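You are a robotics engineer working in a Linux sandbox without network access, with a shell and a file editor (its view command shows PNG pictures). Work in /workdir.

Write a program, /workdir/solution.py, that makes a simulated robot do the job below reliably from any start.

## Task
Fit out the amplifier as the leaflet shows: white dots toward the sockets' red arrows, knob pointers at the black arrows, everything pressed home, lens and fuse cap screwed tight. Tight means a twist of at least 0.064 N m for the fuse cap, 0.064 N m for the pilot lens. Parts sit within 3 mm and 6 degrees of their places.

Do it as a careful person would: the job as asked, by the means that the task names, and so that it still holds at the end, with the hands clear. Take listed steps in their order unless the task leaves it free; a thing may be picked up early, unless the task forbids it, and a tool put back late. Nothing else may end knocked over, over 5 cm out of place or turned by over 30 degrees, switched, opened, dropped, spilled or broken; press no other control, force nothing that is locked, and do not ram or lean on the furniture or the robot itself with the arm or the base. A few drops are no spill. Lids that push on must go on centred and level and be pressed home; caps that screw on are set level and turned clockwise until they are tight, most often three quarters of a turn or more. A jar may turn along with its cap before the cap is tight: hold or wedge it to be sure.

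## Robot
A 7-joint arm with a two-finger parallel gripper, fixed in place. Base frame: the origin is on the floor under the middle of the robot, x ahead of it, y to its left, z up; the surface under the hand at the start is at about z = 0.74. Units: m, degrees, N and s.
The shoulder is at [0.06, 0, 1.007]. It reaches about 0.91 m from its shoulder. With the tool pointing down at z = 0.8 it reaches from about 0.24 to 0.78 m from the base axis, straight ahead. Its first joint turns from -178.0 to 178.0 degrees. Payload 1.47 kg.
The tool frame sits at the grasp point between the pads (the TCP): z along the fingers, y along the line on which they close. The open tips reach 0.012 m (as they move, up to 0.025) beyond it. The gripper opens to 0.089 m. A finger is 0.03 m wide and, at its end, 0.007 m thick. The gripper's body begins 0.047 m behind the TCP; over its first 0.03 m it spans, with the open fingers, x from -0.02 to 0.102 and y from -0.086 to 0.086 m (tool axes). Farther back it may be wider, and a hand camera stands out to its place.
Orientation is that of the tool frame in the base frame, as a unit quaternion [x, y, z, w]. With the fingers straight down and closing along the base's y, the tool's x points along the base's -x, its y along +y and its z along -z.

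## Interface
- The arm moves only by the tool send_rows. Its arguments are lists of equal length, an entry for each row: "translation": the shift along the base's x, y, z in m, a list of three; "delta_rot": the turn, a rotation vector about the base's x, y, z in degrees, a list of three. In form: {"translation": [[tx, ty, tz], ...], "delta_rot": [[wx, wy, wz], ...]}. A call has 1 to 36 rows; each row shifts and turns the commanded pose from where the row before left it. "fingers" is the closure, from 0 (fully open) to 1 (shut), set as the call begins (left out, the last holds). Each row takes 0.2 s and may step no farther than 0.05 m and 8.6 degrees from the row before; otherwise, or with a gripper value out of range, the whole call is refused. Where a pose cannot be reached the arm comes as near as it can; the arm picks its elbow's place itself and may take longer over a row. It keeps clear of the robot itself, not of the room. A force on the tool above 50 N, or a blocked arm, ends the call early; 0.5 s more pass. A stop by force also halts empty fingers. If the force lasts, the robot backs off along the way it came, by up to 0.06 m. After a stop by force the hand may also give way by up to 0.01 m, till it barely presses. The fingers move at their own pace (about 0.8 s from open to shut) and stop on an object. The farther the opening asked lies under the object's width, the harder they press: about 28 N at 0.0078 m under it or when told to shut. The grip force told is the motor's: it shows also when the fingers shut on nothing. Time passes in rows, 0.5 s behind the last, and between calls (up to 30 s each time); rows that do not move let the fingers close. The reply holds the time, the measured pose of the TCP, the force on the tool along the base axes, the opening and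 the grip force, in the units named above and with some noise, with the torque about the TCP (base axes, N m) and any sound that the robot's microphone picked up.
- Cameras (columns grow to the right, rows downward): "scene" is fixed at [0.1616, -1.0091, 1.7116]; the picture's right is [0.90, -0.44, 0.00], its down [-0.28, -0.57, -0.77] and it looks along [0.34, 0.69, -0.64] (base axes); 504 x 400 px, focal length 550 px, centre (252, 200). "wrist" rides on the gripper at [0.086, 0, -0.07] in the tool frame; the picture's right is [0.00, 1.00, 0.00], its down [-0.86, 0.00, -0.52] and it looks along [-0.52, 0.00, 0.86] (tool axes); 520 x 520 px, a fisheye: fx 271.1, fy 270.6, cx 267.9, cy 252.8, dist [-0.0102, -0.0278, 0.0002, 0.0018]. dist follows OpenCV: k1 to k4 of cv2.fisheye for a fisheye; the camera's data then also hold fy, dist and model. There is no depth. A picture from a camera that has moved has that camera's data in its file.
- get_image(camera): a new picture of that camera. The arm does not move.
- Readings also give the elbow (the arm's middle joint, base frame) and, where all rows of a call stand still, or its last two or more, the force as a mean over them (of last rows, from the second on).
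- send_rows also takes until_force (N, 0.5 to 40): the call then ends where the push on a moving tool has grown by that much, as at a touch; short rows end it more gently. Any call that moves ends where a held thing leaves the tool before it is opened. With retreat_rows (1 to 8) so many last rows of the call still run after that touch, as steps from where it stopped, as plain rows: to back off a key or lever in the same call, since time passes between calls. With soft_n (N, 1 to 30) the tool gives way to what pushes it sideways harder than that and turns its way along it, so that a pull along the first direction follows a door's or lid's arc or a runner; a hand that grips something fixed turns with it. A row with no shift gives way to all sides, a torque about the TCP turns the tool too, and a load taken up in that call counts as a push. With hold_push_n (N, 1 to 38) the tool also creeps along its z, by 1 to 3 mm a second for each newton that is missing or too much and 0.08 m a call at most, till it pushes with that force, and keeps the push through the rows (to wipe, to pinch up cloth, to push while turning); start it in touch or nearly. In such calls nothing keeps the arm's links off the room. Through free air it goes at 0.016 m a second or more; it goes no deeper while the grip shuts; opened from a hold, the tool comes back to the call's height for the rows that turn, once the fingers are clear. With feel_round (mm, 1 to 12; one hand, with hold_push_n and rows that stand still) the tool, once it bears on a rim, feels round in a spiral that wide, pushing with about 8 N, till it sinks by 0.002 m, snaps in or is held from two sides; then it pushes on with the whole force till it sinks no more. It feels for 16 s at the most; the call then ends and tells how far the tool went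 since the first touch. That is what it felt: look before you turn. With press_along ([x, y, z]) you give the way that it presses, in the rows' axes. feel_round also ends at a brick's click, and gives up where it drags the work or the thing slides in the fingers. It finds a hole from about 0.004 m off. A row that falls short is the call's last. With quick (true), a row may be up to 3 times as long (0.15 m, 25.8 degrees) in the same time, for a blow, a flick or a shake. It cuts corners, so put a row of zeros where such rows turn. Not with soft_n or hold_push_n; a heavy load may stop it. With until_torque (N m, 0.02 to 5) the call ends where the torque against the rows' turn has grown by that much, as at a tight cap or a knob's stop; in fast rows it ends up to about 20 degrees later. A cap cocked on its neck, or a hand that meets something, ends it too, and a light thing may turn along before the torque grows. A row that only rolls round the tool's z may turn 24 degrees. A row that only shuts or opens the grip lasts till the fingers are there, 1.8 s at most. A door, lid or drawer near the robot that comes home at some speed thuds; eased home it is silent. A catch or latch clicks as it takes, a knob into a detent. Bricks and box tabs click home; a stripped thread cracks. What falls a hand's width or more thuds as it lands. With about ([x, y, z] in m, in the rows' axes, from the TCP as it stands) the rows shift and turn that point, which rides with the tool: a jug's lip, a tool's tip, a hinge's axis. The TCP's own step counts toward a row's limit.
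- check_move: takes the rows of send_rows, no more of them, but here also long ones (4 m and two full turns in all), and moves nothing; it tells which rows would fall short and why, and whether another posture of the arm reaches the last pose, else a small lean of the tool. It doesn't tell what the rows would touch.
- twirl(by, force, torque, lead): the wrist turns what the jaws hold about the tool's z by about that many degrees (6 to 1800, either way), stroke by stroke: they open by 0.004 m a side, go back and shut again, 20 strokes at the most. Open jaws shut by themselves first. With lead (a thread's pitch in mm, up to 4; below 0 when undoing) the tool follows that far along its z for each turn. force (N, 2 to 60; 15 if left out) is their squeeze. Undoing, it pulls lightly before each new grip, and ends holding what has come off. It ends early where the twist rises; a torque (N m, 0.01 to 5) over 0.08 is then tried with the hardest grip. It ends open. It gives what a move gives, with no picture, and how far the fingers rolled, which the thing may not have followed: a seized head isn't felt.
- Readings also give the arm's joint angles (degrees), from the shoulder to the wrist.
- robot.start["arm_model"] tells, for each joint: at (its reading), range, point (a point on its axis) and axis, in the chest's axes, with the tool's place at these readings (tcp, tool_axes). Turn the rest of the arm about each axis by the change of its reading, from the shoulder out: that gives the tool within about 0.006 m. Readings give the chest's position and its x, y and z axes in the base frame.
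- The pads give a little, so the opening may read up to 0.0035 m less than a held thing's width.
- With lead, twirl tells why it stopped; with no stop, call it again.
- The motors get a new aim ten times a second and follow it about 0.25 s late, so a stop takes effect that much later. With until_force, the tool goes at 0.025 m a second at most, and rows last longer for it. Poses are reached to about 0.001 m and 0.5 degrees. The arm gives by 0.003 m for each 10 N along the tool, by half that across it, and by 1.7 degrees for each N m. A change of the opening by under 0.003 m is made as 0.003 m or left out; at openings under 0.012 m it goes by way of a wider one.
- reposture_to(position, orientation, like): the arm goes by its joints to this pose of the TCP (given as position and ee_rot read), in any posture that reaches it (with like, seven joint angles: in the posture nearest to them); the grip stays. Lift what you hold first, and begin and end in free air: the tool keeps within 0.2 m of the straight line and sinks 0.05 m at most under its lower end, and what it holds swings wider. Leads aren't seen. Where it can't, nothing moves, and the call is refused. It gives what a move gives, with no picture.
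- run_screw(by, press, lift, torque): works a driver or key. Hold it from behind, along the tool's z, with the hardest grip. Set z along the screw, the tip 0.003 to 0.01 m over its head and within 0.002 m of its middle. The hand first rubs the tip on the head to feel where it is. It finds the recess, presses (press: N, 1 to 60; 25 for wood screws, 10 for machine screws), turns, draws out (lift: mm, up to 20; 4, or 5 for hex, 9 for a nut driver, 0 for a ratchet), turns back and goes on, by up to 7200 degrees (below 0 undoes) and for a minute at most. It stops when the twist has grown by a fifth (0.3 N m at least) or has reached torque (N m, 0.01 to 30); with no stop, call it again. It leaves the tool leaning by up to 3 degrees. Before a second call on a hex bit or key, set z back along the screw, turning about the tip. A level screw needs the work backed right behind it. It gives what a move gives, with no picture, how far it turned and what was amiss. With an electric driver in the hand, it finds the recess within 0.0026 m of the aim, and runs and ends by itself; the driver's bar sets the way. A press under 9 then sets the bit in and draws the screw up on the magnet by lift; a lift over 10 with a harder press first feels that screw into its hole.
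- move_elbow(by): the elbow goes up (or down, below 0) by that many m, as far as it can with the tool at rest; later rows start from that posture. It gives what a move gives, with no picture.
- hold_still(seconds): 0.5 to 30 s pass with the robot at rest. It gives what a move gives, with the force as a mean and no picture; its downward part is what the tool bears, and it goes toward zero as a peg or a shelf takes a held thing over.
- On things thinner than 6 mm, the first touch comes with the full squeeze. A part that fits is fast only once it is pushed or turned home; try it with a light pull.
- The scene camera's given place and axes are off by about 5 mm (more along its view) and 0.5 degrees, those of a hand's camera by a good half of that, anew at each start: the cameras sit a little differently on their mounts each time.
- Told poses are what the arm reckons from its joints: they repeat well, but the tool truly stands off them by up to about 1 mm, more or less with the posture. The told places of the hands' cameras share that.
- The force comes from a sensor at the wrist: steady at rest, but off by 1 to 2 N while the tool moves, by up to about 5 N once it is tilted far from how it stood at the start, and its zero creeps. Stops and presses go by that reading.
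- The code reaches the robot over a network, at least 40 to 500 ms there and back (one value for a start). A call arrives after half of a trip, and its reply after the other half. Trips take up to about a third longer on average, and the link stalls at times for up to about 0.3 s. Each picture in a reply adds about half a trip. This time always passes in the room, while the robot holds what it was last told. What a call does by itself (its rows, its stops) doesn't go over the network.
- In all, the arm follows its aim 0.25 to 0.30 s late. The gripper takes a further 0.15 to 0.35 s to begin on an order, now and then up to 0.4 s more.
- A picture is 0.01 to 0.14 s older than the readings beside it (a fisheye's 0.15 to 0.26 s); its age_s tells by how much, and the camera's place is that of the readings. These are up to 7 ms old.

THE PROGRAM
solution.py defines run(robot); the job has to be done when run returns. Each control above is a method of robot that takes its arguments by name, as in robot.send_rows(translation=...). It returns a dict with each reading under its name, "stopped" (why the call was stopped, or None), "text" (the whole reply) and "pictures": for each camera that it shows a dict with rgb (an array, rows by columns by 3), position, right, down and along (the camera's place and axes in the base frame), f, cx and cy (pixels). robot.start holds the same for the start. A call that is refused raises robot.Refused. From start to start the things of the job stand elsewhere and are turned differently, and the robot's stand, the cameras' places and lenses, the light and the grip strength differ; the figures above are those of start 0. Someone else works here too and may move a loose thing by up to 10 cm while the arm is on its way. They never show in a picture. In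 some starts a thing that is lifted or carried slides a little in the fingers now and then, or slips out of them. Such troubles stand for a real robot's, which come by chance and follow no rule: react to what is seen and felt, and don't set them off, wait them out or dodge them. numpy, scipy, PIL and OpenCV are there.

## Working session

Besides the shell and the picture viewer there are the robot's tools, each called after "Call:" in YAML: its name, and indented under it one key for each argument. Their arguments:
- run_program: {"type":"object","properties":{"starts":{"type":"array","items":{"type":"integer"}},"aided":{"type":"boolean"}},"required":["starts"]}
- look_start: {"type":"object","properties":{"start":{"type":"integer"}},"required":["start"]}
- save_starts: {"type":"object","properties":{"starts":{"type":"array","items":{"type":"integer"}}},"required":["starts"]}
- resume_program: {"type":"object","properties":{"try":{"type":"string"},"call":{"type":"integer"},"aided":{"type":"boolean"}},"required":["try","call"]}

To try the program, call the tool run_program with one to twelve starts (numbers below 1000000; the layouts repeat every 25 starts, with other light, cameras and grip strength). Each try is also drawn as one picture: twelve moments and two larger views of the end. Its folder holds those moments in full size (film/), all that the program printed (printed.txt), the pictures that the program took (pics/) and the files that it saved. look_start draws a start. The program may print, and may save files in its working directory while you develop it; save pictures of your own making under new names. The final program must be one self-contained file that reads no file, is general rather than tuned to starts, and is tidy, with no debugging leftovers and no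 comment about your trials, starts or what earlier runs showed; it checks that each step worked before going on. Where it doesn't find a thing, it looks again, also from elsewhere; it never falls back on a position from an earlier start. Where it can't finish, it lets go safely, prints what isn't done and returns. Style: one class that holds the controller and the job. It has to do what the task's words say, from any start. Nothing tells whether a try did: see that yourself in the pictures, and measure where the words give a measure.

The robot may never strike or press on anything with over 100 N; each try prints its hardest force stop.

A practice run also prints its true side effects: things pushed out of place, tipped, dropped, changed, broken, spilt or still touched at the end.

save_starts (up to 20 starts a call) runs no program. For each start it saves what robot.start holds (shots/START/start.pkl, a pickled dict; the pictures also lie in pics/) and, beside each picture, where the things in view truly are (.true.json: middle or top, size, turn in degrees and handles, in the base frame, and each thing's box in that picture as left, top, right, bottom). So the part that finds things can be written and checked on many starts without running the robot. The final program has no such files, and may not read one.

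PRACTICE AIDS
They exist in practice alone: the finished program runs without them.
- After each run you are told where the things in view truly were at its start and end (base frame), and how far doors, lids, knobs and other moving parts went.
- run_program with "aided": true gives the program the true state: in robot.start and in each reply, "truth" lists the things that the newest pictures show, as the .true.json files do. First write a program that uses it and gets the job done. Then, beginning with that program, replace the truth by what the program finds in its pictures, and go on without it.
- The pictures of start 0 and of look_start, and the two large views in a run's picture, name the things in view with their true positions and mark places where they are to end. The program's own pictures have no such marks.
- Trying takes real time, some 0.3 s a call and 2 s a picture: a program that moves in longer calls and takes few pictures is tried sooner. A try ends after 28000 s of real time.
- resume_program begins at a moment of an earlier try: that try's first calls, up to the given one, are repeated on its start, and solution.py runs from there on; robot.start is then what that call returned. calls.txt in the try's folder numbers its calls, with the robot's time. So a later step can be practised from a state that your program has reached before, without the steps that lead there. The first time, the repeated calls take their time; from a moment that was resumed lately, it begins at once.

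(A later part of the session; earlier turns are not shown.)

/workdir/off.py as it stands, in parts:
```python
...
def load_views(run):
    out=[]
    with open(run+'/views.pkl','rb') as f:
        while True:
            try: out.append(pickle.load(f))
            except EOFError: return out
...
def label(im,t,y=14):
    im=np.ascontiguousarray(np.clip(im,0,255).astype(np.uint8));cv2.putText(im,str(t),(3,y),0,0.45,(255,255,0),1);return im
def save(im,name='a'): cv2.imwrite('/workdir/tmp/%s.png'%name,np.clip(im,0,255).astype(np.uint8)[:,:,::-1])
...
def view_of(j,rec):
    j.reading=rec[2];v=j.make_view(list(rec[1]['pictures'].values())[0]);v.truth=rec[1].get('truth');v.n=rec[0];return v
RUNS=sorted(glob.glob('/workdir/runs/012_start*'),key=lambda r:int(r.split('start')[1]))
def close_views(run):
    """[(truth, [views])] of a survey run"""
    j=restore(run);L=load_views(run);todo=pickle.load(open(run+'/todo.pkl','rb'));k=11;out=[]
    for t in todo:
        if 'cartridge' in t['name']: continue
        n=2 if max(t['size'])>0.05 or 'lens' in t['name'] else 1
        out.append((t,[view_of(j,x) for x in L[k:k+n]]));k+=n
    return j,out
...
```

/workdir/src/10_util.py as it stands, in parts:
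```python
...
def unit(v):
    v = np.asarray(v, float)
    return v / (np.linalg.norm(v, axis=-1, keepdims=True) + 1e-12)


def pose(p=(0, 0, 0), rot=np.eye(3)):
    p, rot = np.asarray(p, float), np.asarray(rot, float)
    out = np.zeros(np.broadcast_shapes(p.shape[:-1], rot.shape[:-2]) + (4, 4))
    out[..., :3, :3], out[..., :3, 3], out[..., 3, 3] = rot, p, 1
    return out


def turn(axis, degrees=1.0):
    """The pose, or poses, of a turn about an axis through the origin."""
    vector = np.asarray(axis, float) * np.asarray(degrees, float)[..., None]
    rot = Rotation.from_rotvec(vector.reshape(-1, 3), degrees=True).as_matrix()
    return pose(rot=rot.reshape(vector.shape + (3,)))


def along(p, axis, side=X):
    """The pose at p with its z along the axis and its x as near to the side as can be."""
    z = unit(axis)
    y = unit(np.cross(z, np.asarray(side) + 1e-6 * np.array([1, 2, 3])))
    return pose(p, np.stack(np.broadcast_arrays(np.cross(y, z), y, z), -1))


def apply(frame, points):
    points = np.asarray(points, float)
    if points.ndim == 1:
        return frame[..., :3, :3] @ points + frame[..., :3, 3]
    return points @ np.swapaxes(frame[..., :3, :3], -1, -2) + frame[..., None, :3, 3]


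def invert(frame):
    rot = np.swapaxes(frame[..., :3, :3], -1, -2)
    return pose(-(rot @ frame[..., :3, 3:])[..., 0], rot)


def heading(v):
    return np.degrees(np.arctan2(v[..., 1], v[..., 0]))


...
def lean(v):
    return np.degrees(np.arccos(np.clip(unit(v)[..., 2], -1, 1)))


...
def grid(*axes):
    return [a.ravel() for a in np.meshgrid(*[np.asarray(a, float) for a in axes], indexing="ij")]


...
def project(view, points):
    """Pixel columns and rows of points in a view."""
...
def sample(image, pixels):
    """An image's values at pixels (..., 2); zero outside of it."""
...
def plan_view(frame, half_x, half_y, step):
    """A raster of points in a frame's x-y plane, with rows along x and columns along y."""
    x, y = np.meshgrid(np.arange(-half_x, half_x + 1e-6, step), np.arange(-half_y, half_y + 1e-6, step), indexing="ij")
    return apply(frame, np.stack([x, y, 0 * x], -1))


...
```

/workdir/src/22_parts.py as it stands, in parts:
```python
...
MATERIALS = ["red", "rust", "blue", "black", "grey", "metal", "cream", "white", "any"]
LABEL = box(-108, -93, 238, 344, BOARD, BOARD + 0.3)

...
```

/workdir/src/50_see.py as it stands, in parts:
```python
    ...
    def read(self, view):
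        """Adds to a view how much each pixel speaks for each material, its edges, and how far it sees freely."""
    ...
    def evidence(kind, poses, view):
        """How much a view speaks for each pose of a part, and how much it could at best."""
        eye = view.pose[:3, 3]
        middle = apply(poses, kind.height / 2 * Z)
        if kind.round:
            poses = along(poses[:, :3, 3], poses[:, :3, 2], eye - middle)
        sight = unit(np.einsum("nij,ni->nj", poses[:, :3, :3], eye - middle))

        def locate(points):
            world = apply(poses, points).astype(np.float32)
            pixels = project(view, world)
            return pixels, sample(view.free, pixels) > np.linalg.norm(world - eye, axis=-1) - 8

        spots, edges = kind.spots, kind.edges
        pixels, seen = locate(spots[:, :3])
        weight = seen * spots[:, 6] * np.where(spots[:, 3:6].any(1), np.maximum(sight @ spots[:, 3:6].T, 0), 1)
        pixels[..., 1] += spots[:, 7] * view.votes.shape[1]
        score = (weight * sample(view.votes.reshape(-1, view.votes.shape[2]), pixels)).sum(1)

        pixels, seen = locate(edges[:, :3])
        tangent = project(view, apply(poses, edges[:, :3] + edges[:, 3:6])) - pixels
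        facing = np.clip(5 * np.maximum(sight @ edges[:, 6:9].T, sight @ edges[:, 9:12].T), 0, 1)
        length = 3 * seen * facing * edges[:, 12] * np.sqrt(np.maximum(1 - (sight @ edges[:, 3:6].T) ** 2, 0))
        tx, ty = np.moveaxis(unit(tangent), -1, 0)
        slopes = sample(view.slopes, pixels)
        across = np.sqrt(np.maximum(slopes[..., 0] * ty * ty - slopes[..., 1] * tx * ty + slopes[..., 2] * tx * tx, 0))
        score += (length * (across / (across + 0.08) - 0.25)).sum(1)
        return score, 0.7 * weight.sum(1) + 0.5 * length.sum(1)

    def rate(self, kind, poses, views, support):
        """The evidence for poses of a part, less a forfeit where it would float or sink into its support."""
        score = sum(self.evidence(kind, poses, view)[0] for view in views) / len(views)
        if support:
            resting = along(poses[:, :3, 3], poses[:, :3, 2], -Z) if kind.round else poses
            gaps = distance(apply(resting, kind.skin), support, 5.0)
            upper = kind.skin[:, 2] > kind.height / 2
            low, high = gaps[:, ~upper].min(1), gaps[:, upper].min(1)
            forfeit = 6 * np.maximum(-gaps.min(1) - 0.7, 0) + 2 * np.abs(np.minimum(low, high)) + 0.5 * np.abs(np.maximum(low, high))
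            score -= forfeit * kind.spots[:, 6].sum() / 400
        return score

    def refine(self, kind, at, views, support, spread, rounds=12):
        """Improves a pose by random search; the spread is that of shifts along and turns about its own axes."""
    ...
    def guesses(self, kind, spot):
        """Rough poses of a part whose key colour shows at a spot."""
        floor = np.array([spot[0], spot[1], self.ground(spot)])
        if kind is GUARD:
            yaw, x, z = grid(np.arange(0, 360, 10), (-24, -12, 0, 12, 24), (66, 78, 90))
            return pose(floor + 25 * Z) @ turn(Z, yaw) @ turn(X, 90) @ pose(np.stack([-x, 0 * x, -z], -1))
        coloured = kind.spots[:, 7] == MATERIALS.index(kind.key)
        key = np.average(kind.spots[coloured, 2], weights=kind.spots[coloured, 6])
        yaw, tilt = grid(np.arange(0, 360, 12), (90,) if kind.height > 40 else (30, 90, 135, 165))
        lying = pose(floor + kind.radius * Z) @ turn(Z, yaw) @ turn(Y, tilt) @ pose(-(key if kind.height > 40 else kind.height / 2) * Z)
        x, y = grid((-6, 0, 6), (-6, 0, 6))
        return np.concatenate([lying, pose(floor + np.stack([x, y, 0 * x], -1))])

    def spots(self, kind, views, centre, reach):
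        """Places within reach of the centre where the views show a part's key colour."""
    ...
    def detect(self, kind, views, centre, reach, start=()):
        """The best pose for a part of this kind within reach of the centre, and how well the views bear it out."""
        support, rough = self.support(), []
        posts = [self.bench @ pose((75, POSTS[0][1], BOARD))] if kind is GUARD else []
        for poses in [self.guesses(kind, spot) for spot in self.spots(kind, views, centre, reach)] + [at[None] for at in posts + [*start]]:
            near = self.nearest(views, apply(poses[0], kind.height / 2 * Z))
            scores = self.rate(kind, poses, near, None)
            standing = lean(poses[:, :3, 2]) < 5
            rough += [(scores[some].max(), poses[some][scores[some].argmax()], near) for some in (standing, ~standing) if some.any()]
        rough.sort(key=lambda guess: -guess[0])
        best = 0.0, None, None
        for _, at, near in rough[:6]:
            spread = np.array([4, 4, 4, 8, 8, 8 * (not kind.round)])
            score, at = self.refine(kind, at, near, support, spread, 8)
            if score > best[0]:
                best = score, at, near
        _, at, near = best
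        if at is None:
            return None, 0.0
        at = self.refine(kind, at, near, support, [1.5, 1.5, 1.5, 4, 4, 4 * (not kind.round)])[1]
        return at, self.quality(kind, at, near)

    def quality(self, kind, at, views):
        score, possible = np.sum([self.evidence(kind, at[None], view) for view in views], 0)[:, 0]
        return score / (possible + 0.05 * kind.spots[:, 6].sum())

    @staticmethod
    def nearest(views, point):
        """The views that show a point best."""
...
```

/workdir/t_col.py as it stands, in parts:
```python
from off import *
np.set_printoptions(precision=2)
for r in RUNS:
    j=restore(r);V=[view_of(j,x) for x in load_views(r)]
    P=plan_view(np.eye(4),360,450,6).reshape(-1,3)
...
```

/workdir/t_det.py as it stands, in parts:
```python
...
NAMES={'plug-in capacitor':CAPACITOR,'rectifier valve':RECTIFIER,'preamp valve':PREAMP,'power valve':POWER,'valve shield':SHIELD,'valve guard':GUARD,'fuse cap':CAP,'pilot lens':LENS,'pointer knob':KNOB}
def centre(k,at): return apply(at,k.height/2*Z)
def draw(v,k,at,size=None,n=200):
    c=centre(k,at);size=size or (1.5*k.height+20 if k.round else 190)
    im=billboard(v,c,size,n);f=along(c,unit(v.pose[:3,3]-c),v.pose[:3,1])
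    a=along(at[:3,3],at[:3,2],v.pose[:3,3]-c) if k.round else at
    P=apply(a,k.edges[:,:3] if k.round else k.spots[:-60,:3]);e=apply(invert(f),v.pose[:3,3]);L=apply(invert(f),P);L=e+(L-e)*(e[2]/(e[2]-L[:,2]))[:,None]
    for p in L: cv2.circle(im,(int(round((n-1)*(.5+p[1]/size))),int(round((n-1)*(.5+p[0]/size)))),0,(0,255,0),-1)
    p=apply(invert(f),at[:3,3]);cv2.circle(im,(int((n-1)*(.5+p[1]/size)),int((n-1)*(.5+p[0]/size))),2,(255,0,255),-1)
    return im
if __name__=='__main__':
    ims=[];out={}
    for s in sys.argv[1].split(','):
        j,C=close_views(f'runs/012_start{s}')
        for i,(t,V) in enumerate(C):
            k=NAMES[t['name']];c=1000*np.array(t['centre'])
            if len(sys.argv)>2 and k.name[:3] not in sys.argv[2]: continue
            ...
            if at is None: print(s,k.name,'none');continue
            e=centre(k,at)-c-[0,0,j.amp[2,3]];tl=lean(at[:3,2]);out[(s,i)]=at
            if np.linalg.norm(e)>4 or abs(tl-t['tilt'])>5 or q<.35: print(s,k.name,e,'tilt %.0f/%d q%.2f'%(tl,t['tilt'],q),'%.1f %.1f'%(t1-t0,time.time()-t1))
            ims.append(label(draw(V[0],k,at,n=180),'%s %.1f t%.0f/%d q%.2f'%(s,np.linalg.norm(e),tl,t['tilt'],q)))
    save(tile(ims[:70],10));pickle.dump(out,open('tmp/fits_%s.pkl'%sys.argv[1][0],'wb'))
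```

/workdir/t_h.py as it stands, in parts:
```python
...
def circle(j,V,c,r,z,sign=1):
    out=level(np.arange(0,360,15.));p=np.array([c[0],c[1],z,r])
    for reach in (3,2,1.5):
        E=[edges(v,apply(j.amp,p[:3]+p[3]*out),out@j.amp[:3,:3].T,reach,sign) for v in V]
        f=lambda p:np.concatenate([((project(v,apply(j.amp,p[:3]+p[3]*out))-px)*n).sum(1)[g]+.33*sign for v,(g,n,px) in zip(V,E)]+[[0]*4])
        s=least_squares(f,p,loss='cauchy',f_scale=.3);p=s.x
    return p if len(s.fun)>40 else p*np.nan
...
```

View /workdir/tmp/a.png

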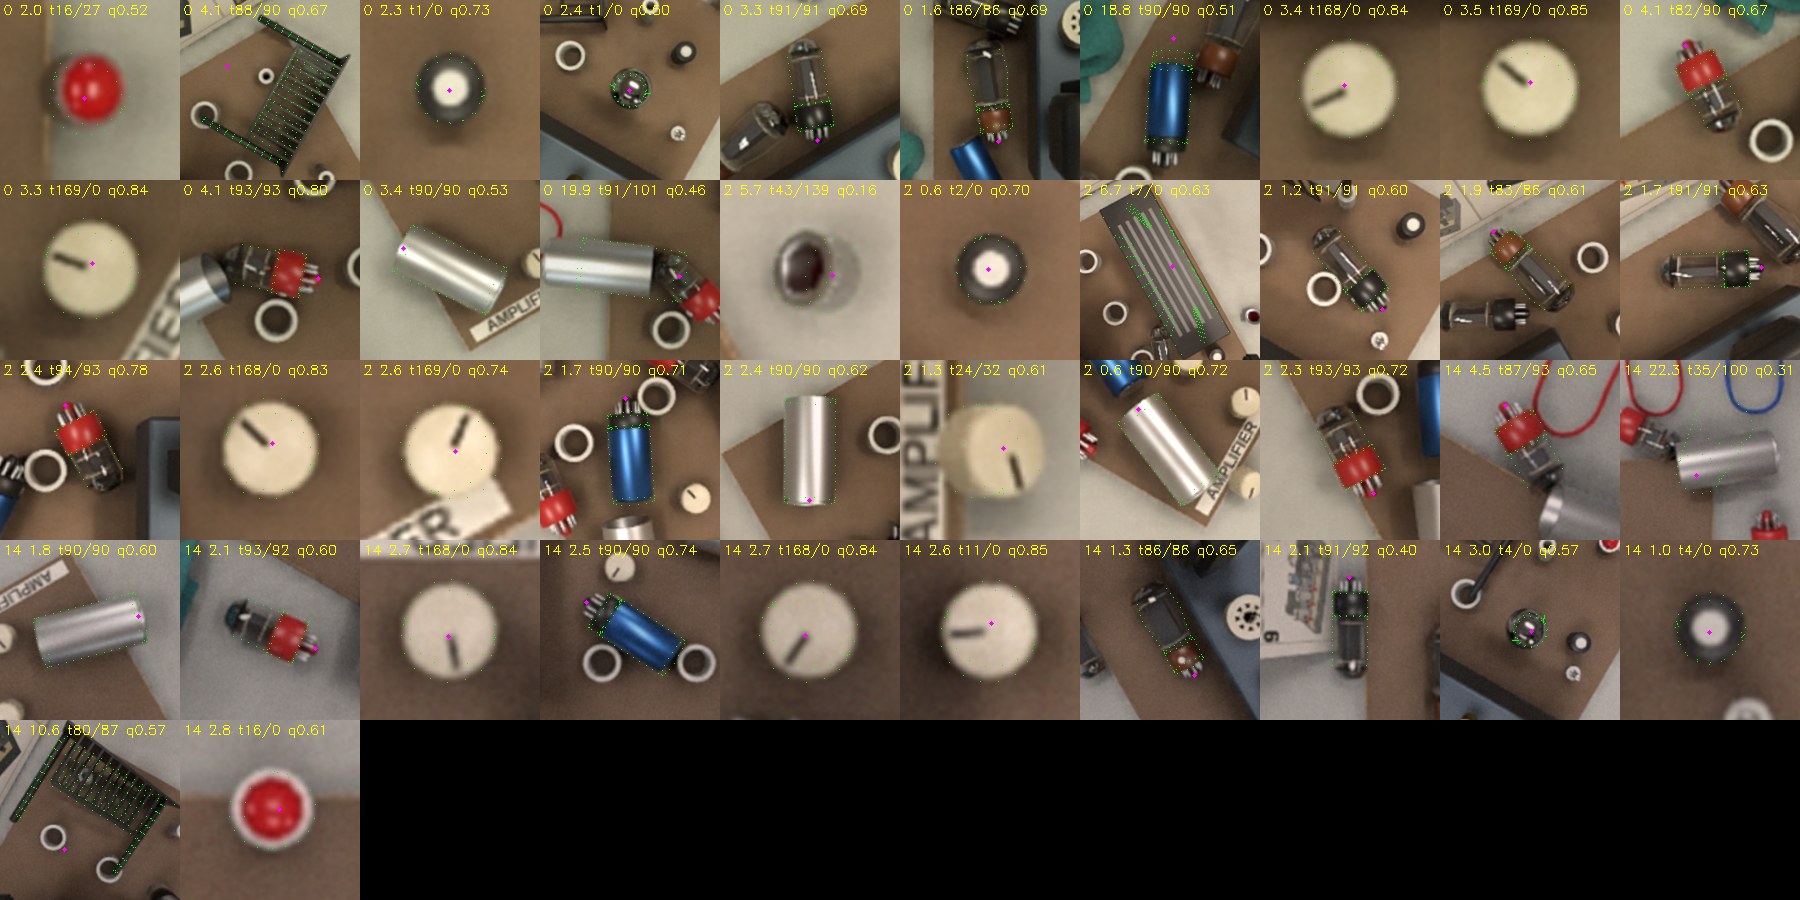

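```bash
cd /workdir; python3 - <<'E'
s=open('src/50_see.py').read()
s=s.replace('''        weight = seen * spots[:, 6] * np.where(spots[:, 3:6].any(1), np.maximum(sight @ spots[:, 3:6].T, 0), 1)
        pixels[..., 1] += spots[:, 7] * view.votes.shape[1]
        score = (weight * sample(view.votes.reshape(-1, view.votes.shape[2]), pixels)).sum(1)
''','''        weight = spots[:, 6] * np.where(spots[:, 3:6].any(1), np.maximum(sight @ spots[:, 3:6].T, 0), 1)
        pixels[..., 1] += spots[:, 7] * view.votes.shape[1]
        score = (seen * weight * sample(view.votes.reshape(-1, view.votes.shape[2]), pixels)).sum(1)
        shown = (seen * weight).sum(1) / weight.sum(1)
''')
s=s.replace("length = 3 * seen * facing","length = EDGE * facing")
s=s.replace('''        score += (length * (across / (across + 0.08) - 0.25)).sum(1)
        return score, 0.7 * weight.sum(1) + 0.5 * length.sum(1)
''','''        score += (seen * length * (across / (across + 0.08) - 0.25)).sum(1)
        return score, (0.7 * weight.sum(1) + 0.5 * length.sum(1)) * (0.25 + 0.75 * shown)
''')
s=s.replace('''        score = sum(self.evidence(kind, poses, view)[0] for view in views) / len(views)
''','''        score, possible = np.sum([self.evidence(kind, poses, view) for view in views], 0)
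        score /= possible
''')
s=s.replace("score -= forfeit * kind.spots[:, 6].sum() / 400","score -= forfeit / 250")
s=s.replace('''            standing = lean(poses[:, :3, 2]) < 5
            rough += [(scores[some].max(), poses[some][scores[some].argmax()], near) for some in (standing, ~standing) if some.any()]
''','''            for _ in range(3):
                index = scores.argmax()
                rough.append((scores[index], poses[index], near))
                scores[poses[:, :3, 2] @ poses[index, :3, 2] > 0.75] = -9
''')
s=s.replace("for _, at, near in rough[:6]:","for _, at, near in [guess for guess in rough if guess[0] > -1][:12]:")
s=s.replace("spread = np.array([4, 4, 4, 8, 8, 8 * (not kind.round)])","spread = [3, 3, 6 if kind.height > 40 else 3] + [8, 8, 8 * (not kind.round)]")
s=s.replace('''        at = self.refine(kind, at, near, support, [1.5, 1.5, 1.5, 4, 4, 4 * (not kind.round)])[1]
        return at, self.quality(kind, at, near)

    def quality(self, kind, at, views):
        score, possible = np.sum([self.evidence(kind, at[None], view) for view in views], 0)[:, 0]
        return score / (possible + 0.05 * kind.spots[:, 6].sum())
''','''        for size in (2.0, 1.0):
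            score, at = self.refine(kind, at, near, support, size * np.array([1, 1, 1, 3, 3, 3 * (not kind.round)]), 14)
        return at, score
''')
s=s.replace('''        lying = pose(floor + kind.radius * Z) @ turn(Z, yaw) @ turn(Y, tilt) @ pose(-(key if kind.height > 40 else kind.height / 2) * Z)
''','''        lying = pose(floor + kind.radius * Z) @ turn(Z, yaw) @ turn(Y, tilt) @ pose(-(key + slide)[:, None] * Z)
''').replace('''        yaw, tilt = grid(np.arange(0, 360, 12), (90,) if kind.height > 40 else (30, 90, 135, 165))
''','''        if kind.height > 40:
            yaw, tilt, slide = grid(np.arange(0, 360, 12), (90,), (-16, -8, 0, 8, 16) if kind.key in ("blue", "metal") else (0,))
        else:
            yaw, tilt, slide = grid(np.arange(0, 360, 20), (30, 90, 135, 165), (kind.height / 2 - key,))
''')
open('src/50_see.py','w').write(s)
s=open('src/22_parts.py').read()
s=s.replace('LABEL = box','EDGE = 4.0\nLABEL = box')
open('src/22_parts.py','w').write(s)
s=open('t_det.py').read()
s=s.replace("c=1000*np.array(t['centre'])","c=told(j,t)").replace("e=centre(k,at)-c-[0,0,j.amp[2,3]]","e=centre(k,at)-c")
s=s.replace("def draw","""def told(j,t):
    a=round(heading(j.amp[:,0])/45)*45
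    o=np.array([491,-378,0]) if a==-45 else np.round(j.amp[:3,3]*[1,1,0]/5)*5
    return apply(j.amp@invert(pose(o)@turn(Z,a)),1000*np.array(t['centre']))
def draw""").replace("out[(s,i)]=at","out[(s,i)]=at;E.setdefault(k.name,[]).append([*np.abs(e[:2]),e[2],e@at[:3,2],abs(tl-t['tilt']),q])").replace("ims=[];out={}","ims=[];out={};E={}")
s=s.replace("            ims.append(","            if bad or len(sys.argv)>2: ims.append(").replace("            if np.linalg.norm(e)>4 or abs(tl-t['tilt'])>5 or q<.35: print","            bad=np.linalg.norm(e)>4 or abs(tl-t['tilt'])>6 or q<.35\n            if bad: print")
s=s.replace("for s in sys.argv[1].split(','):","for s in ('0,1,2,3,4,7,9,10,13,14,15,18' if sys.argv[1]=='a' else sys.argv[1]).split(','):")
s+="    np.set_printoptions(precision=2)\n    for n,e in E.items(): print(n,np.median(e,0),'minq %.2f'%np.min(e,0)[-1])\n"
open('t_det.py','w').write(s)
E
time python3 t_det.py a
```

```text
0 lens [ 0.1 -0.9 -3.1] tilt 2/27 q0.58 0.3 0.2
0 knob [-0.   0.5  0.8] tilt 179/0 q1.03 0.1 0.1
0 preamp valve [-3.3 -0.7 -1.4] tilt 83/90 q0.72 0.2 0.2
1 lens [0.9 0.4 2.8] tilt 20/0 q0.76 0.2 0.2
1 guard [3.5 0.2 3. ] tilt 3/0 q0.41 0.2 0.3
1 knob [1.7 0.  2.8] tilt 5/26 q0.64 0.1 0.1
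1 knob [ 0.6 -0.8  1. ] tilt 176/0 q0.34 0.1 0.1
1 shield [-0.3  0.7 -0.7] tilt 99/80 q0.65 0.2 0.3
2 lens [4.7 2.8 4.1] tilt 48/139 q0.21 0.2 0.2
2 guard [ 0.3  7.9 -1. ] tilt 10/0 q0.68 0.2 0.3
2 knob [-2.8 -0.1 -4.7] tilt 1/32 q0.72 0.1 0.1
3 lens [ 0.1 -0.3 -0.6] tilt 20/32 q0.66 0.2 0.2
3 guard [ 1.7 -7.6 -1.1] tilt 11/0 q0.51 0.2 0.4
3 power valve [16.9  0.2  0.3] tilt 91/91 q0.45 0.2 0.2
3 shield [ 2.1 -6.5 -0.3] tilt 90/90 q0.26 0.2 0.3
4 lens [0.2 1.4 1.7] tilt 76/90 q0.41 0.2 0.2
4 guard [ 0.3  8.9 -0.6] tilt 12/0 q0.75 0.2 0.4
4 rectifier [-1.6 -0.2  2.6] tilt 77/86 q0.68 0.2 0.2
7 lens [-0.2  0.   2.5] tilt 18/0 q0.67 0.2 0.2
7 guard [-1.1  4.  -0.9] tilt 5/0 q0.72 0.2 0.3
7 knob [ 0.1 -0.3 -0.4] tilt 179/0 q0.46 0.1 0.1
7 knob [ 0.8 -0.4 -0.6] tilt 179/0 q0.58 0.1 0.1
9 lens [-1.3  2.5  0. ] tilt 144/166 q0.32 0.2 0.2
9 guard [ 0.3 -6.6  0.6] tilt 9/0 q0.75 0.3 0.5
9 knob [ 0.4 -0.3  0.7] tilt 179/0 q1.02 0.1 0.1
9 shield [ 63.5 -21.4  -1.2] tilt 90/90 q0.85 0.2 0.5
10 lens [ 0.4 -0.6 -0. ] tilt 5/27 q0.69 0.2 0.2
10 guard [-0.2  6.8 -0.9] tilt 9/0 q0.69 0.2 0.3
10 knob [-0.  -0.   0.5] tilt 180/0 q0.89 0.1 0.1
13 guard [ -5.1 -17.   -0.2] tilt 87/90 q0.48 0.2 0.4
13 lens [0.5 0.6 1.9] tilt 19/0 q0.73 0.2 0.2
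13 preamp valve [ 4.7 -1.   0.1] tilt 85/93 q0.75 0.2 0.1
13 shield [-0.3 -0.5 -0.5] tilt 90/90 q0.32 0.2 0.3
14 shield [20.6 -4.1 19.7] tilt 15/100 q0.37 0.2 0.3
14 power valve [ 0.8 16.  29.3] tilt 3/92 q0.48 0.3 0.3
14 guard [ -6.4  51.6 -10.8] tilt 89/87 q0.40 0.3 0.5
14 lens [-1.8 -0.4  2.6] tilt 18/0 q0.67 0.2 0.2
15 guard [-5.8 -3.3  0.7] tilt 8/0 q0.70 0.2 0.5
15 lens [-0.1  1.1 -0.3] tilt 9/0 q0.69 0.2 0.2
15 shield [-0.   0.6  0.7] tilt 90/90 q0.34 0.2 0.2
18 lens [ 0.1 -0.4  1.9] tilt 12/0 q0.67 0.2 0.2
18 guard [-1.4 -1.  -1.8] tilt 78/87 q0.71 0.2 0.3
18 shield [3.2 9.1 0.5] tilt 90/90 q0.41 0.2 0.2
lens [ 0.34  0.58  1.8   1.81 18.69  0.67] minq 0.21
guard [ 1.35  6.7  -0.77 -1.32  8.31  0.7 ] minq 0.40
fuse cap [0.34 0.22 0.02 0.02 0.73 0.92] minq 0.76
power valve [ 1.25  0.65 -0.19  1.56  0.94  0.59] minq 0.40
rectifier [ 0.92  0.86 -0.31  0.94  0.29  0.7 ] minq 0.64
capacitor [ 0.96  0.96 -0.67  1.5   0.01  0.75] minq 0.68
knob [0.35 0.22 0.67 0.65 1.03 1.02] minq 0.34
preamp valve [1.07 1.22 0.03 1.95 0.72 0.74] minq 0.64
shield [ 0.78  0.66 -0.5   0.25  0.03  0.65] minq 0.26
real	1m15.550s
user	1m14.872s
sys	0m0.726s
```

View /workdir/tmp/a.png

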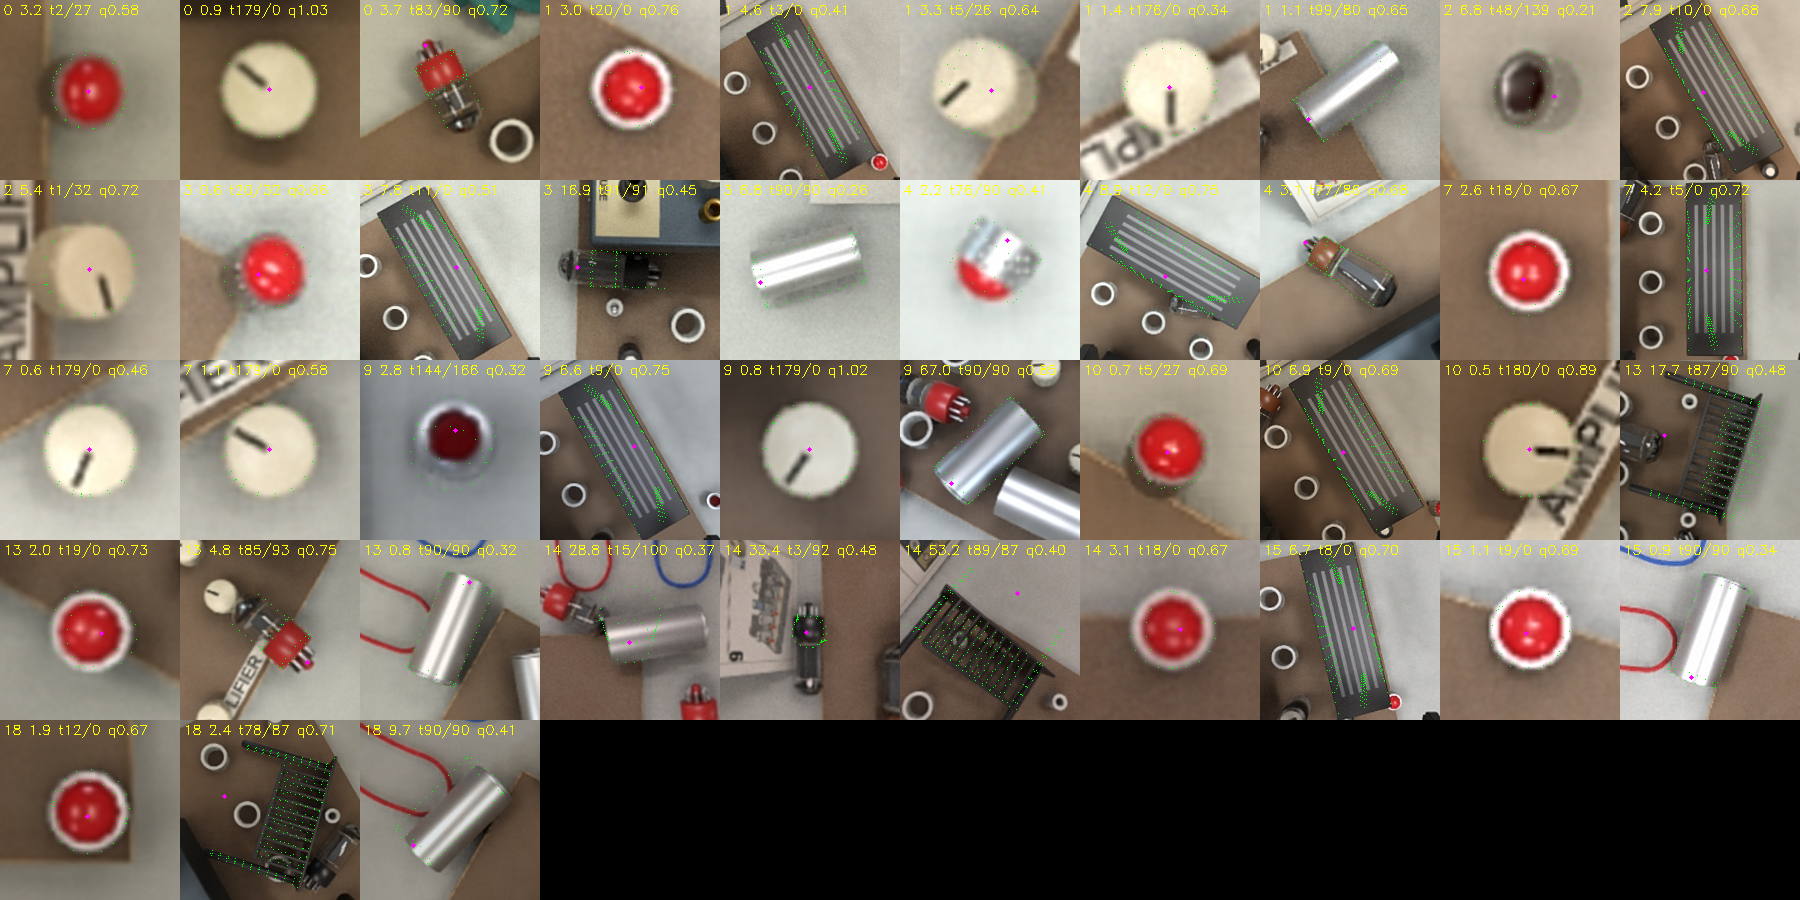

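```bash
cd /workdir; cat > t_true.py <<'E'
from t_det import *
out={};A={}
for r in RUNS:
    s=r.split('start')[1];j,C=close_views(r);S=[j.read(view_of(j,x)) for x in load_views(r)[5:11]]
    for i,(t,V) in enumerate(C):
        k=NAMES[t['name']];c=told(j,t);[j.read(v) for v in V];near=j.nearest(V+S,c)
        if k.round:
            yaw=np.arange(0,360,1.);P=pose(c)@turn(Z,yaw)@turn(Y,t['tilt'])@pose(-k.height/2*Z)
        elif t['tilt']<5: P=(j.bench@pose((75,-305,748)))[None]
        else:
            yaw,roll=grid(np.arange(0,360,1.5),np.arange(-27,28,3));P=pose(c)@turn(Z,yaw)@turn(X,t['tilt'])@turn(Z,roll)@pose(-k.height/2*Z)
        at=P[np.argmax(np.concatenate([j.rate(k,p,near,None) for p in np.array_split(P,max(1,len(P)//300))]))];out[(s,i)]=at
        for v in V:
            n=v.rgb/j.white*180;m=centre(k,at);d=unit(v.pose[:3,3]-m)
            if k.round and abs(d@at[:3,2])<(.2 if k.height>40 else .6):
                f=along(m,at[:3,2],d);sz=55 if k.height>40 else 22
                P=plan_view(f@turn(Y,90),sz,sz*.5,sz/275)
                A.setdefault(k.name,[]).append(sample(np.float32(n),project(v,P)))
            if not k.round and t['tilt']==90 and d[2]>.9:
                f=at@pose((0,0,50.5))
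                for y in (0,21*np.sign(at[2,1])):
                    A.setdefault('g%d'%abs(y),[]).append(sample(np.float32(n),project(v,plan_view(f@pose((0,y,0))@turn(X,90)@turn(Z,-90),55,75,.2))))
pickle.dump(out,open('tmp/truefits.pkl','wb'))
ims=[]
for n,a in A.items():
    im=label(np.median(a,0)*1.3,'%s %d'%(n,len(a)));k=[x for x in KINDS if x.name==n];H=k[0].height if k else 101;res=.08 if H<40 else .2
    for z in range(0,H+1,10 if H>40 else 5):
        y=int(round(275-(z-H/2)/res));cv2.putText(im,str(z),(0,y+4),0,.4,(0,255,0))
        for x in range(-70,71,5): cv2.circle(im,(int(round(im.shape[1]//2+x/res)),y),1,(0,255,0) if x else (255,0,0),-1)
    ims.append(im)
save(np.vstack([np.pad(r,((0,0),(0,1700-r.shape[1]),(0,0))) for r in (np.hstack([i for i in ims if i.shape[1]<300][:6]),np.hstack([i for i in ims if i.shape[1]>300]))]))
E
time python3 t_true.py
```

```text
real	0m57.054s
user	0m55.924s
sys	0m1.048s
```

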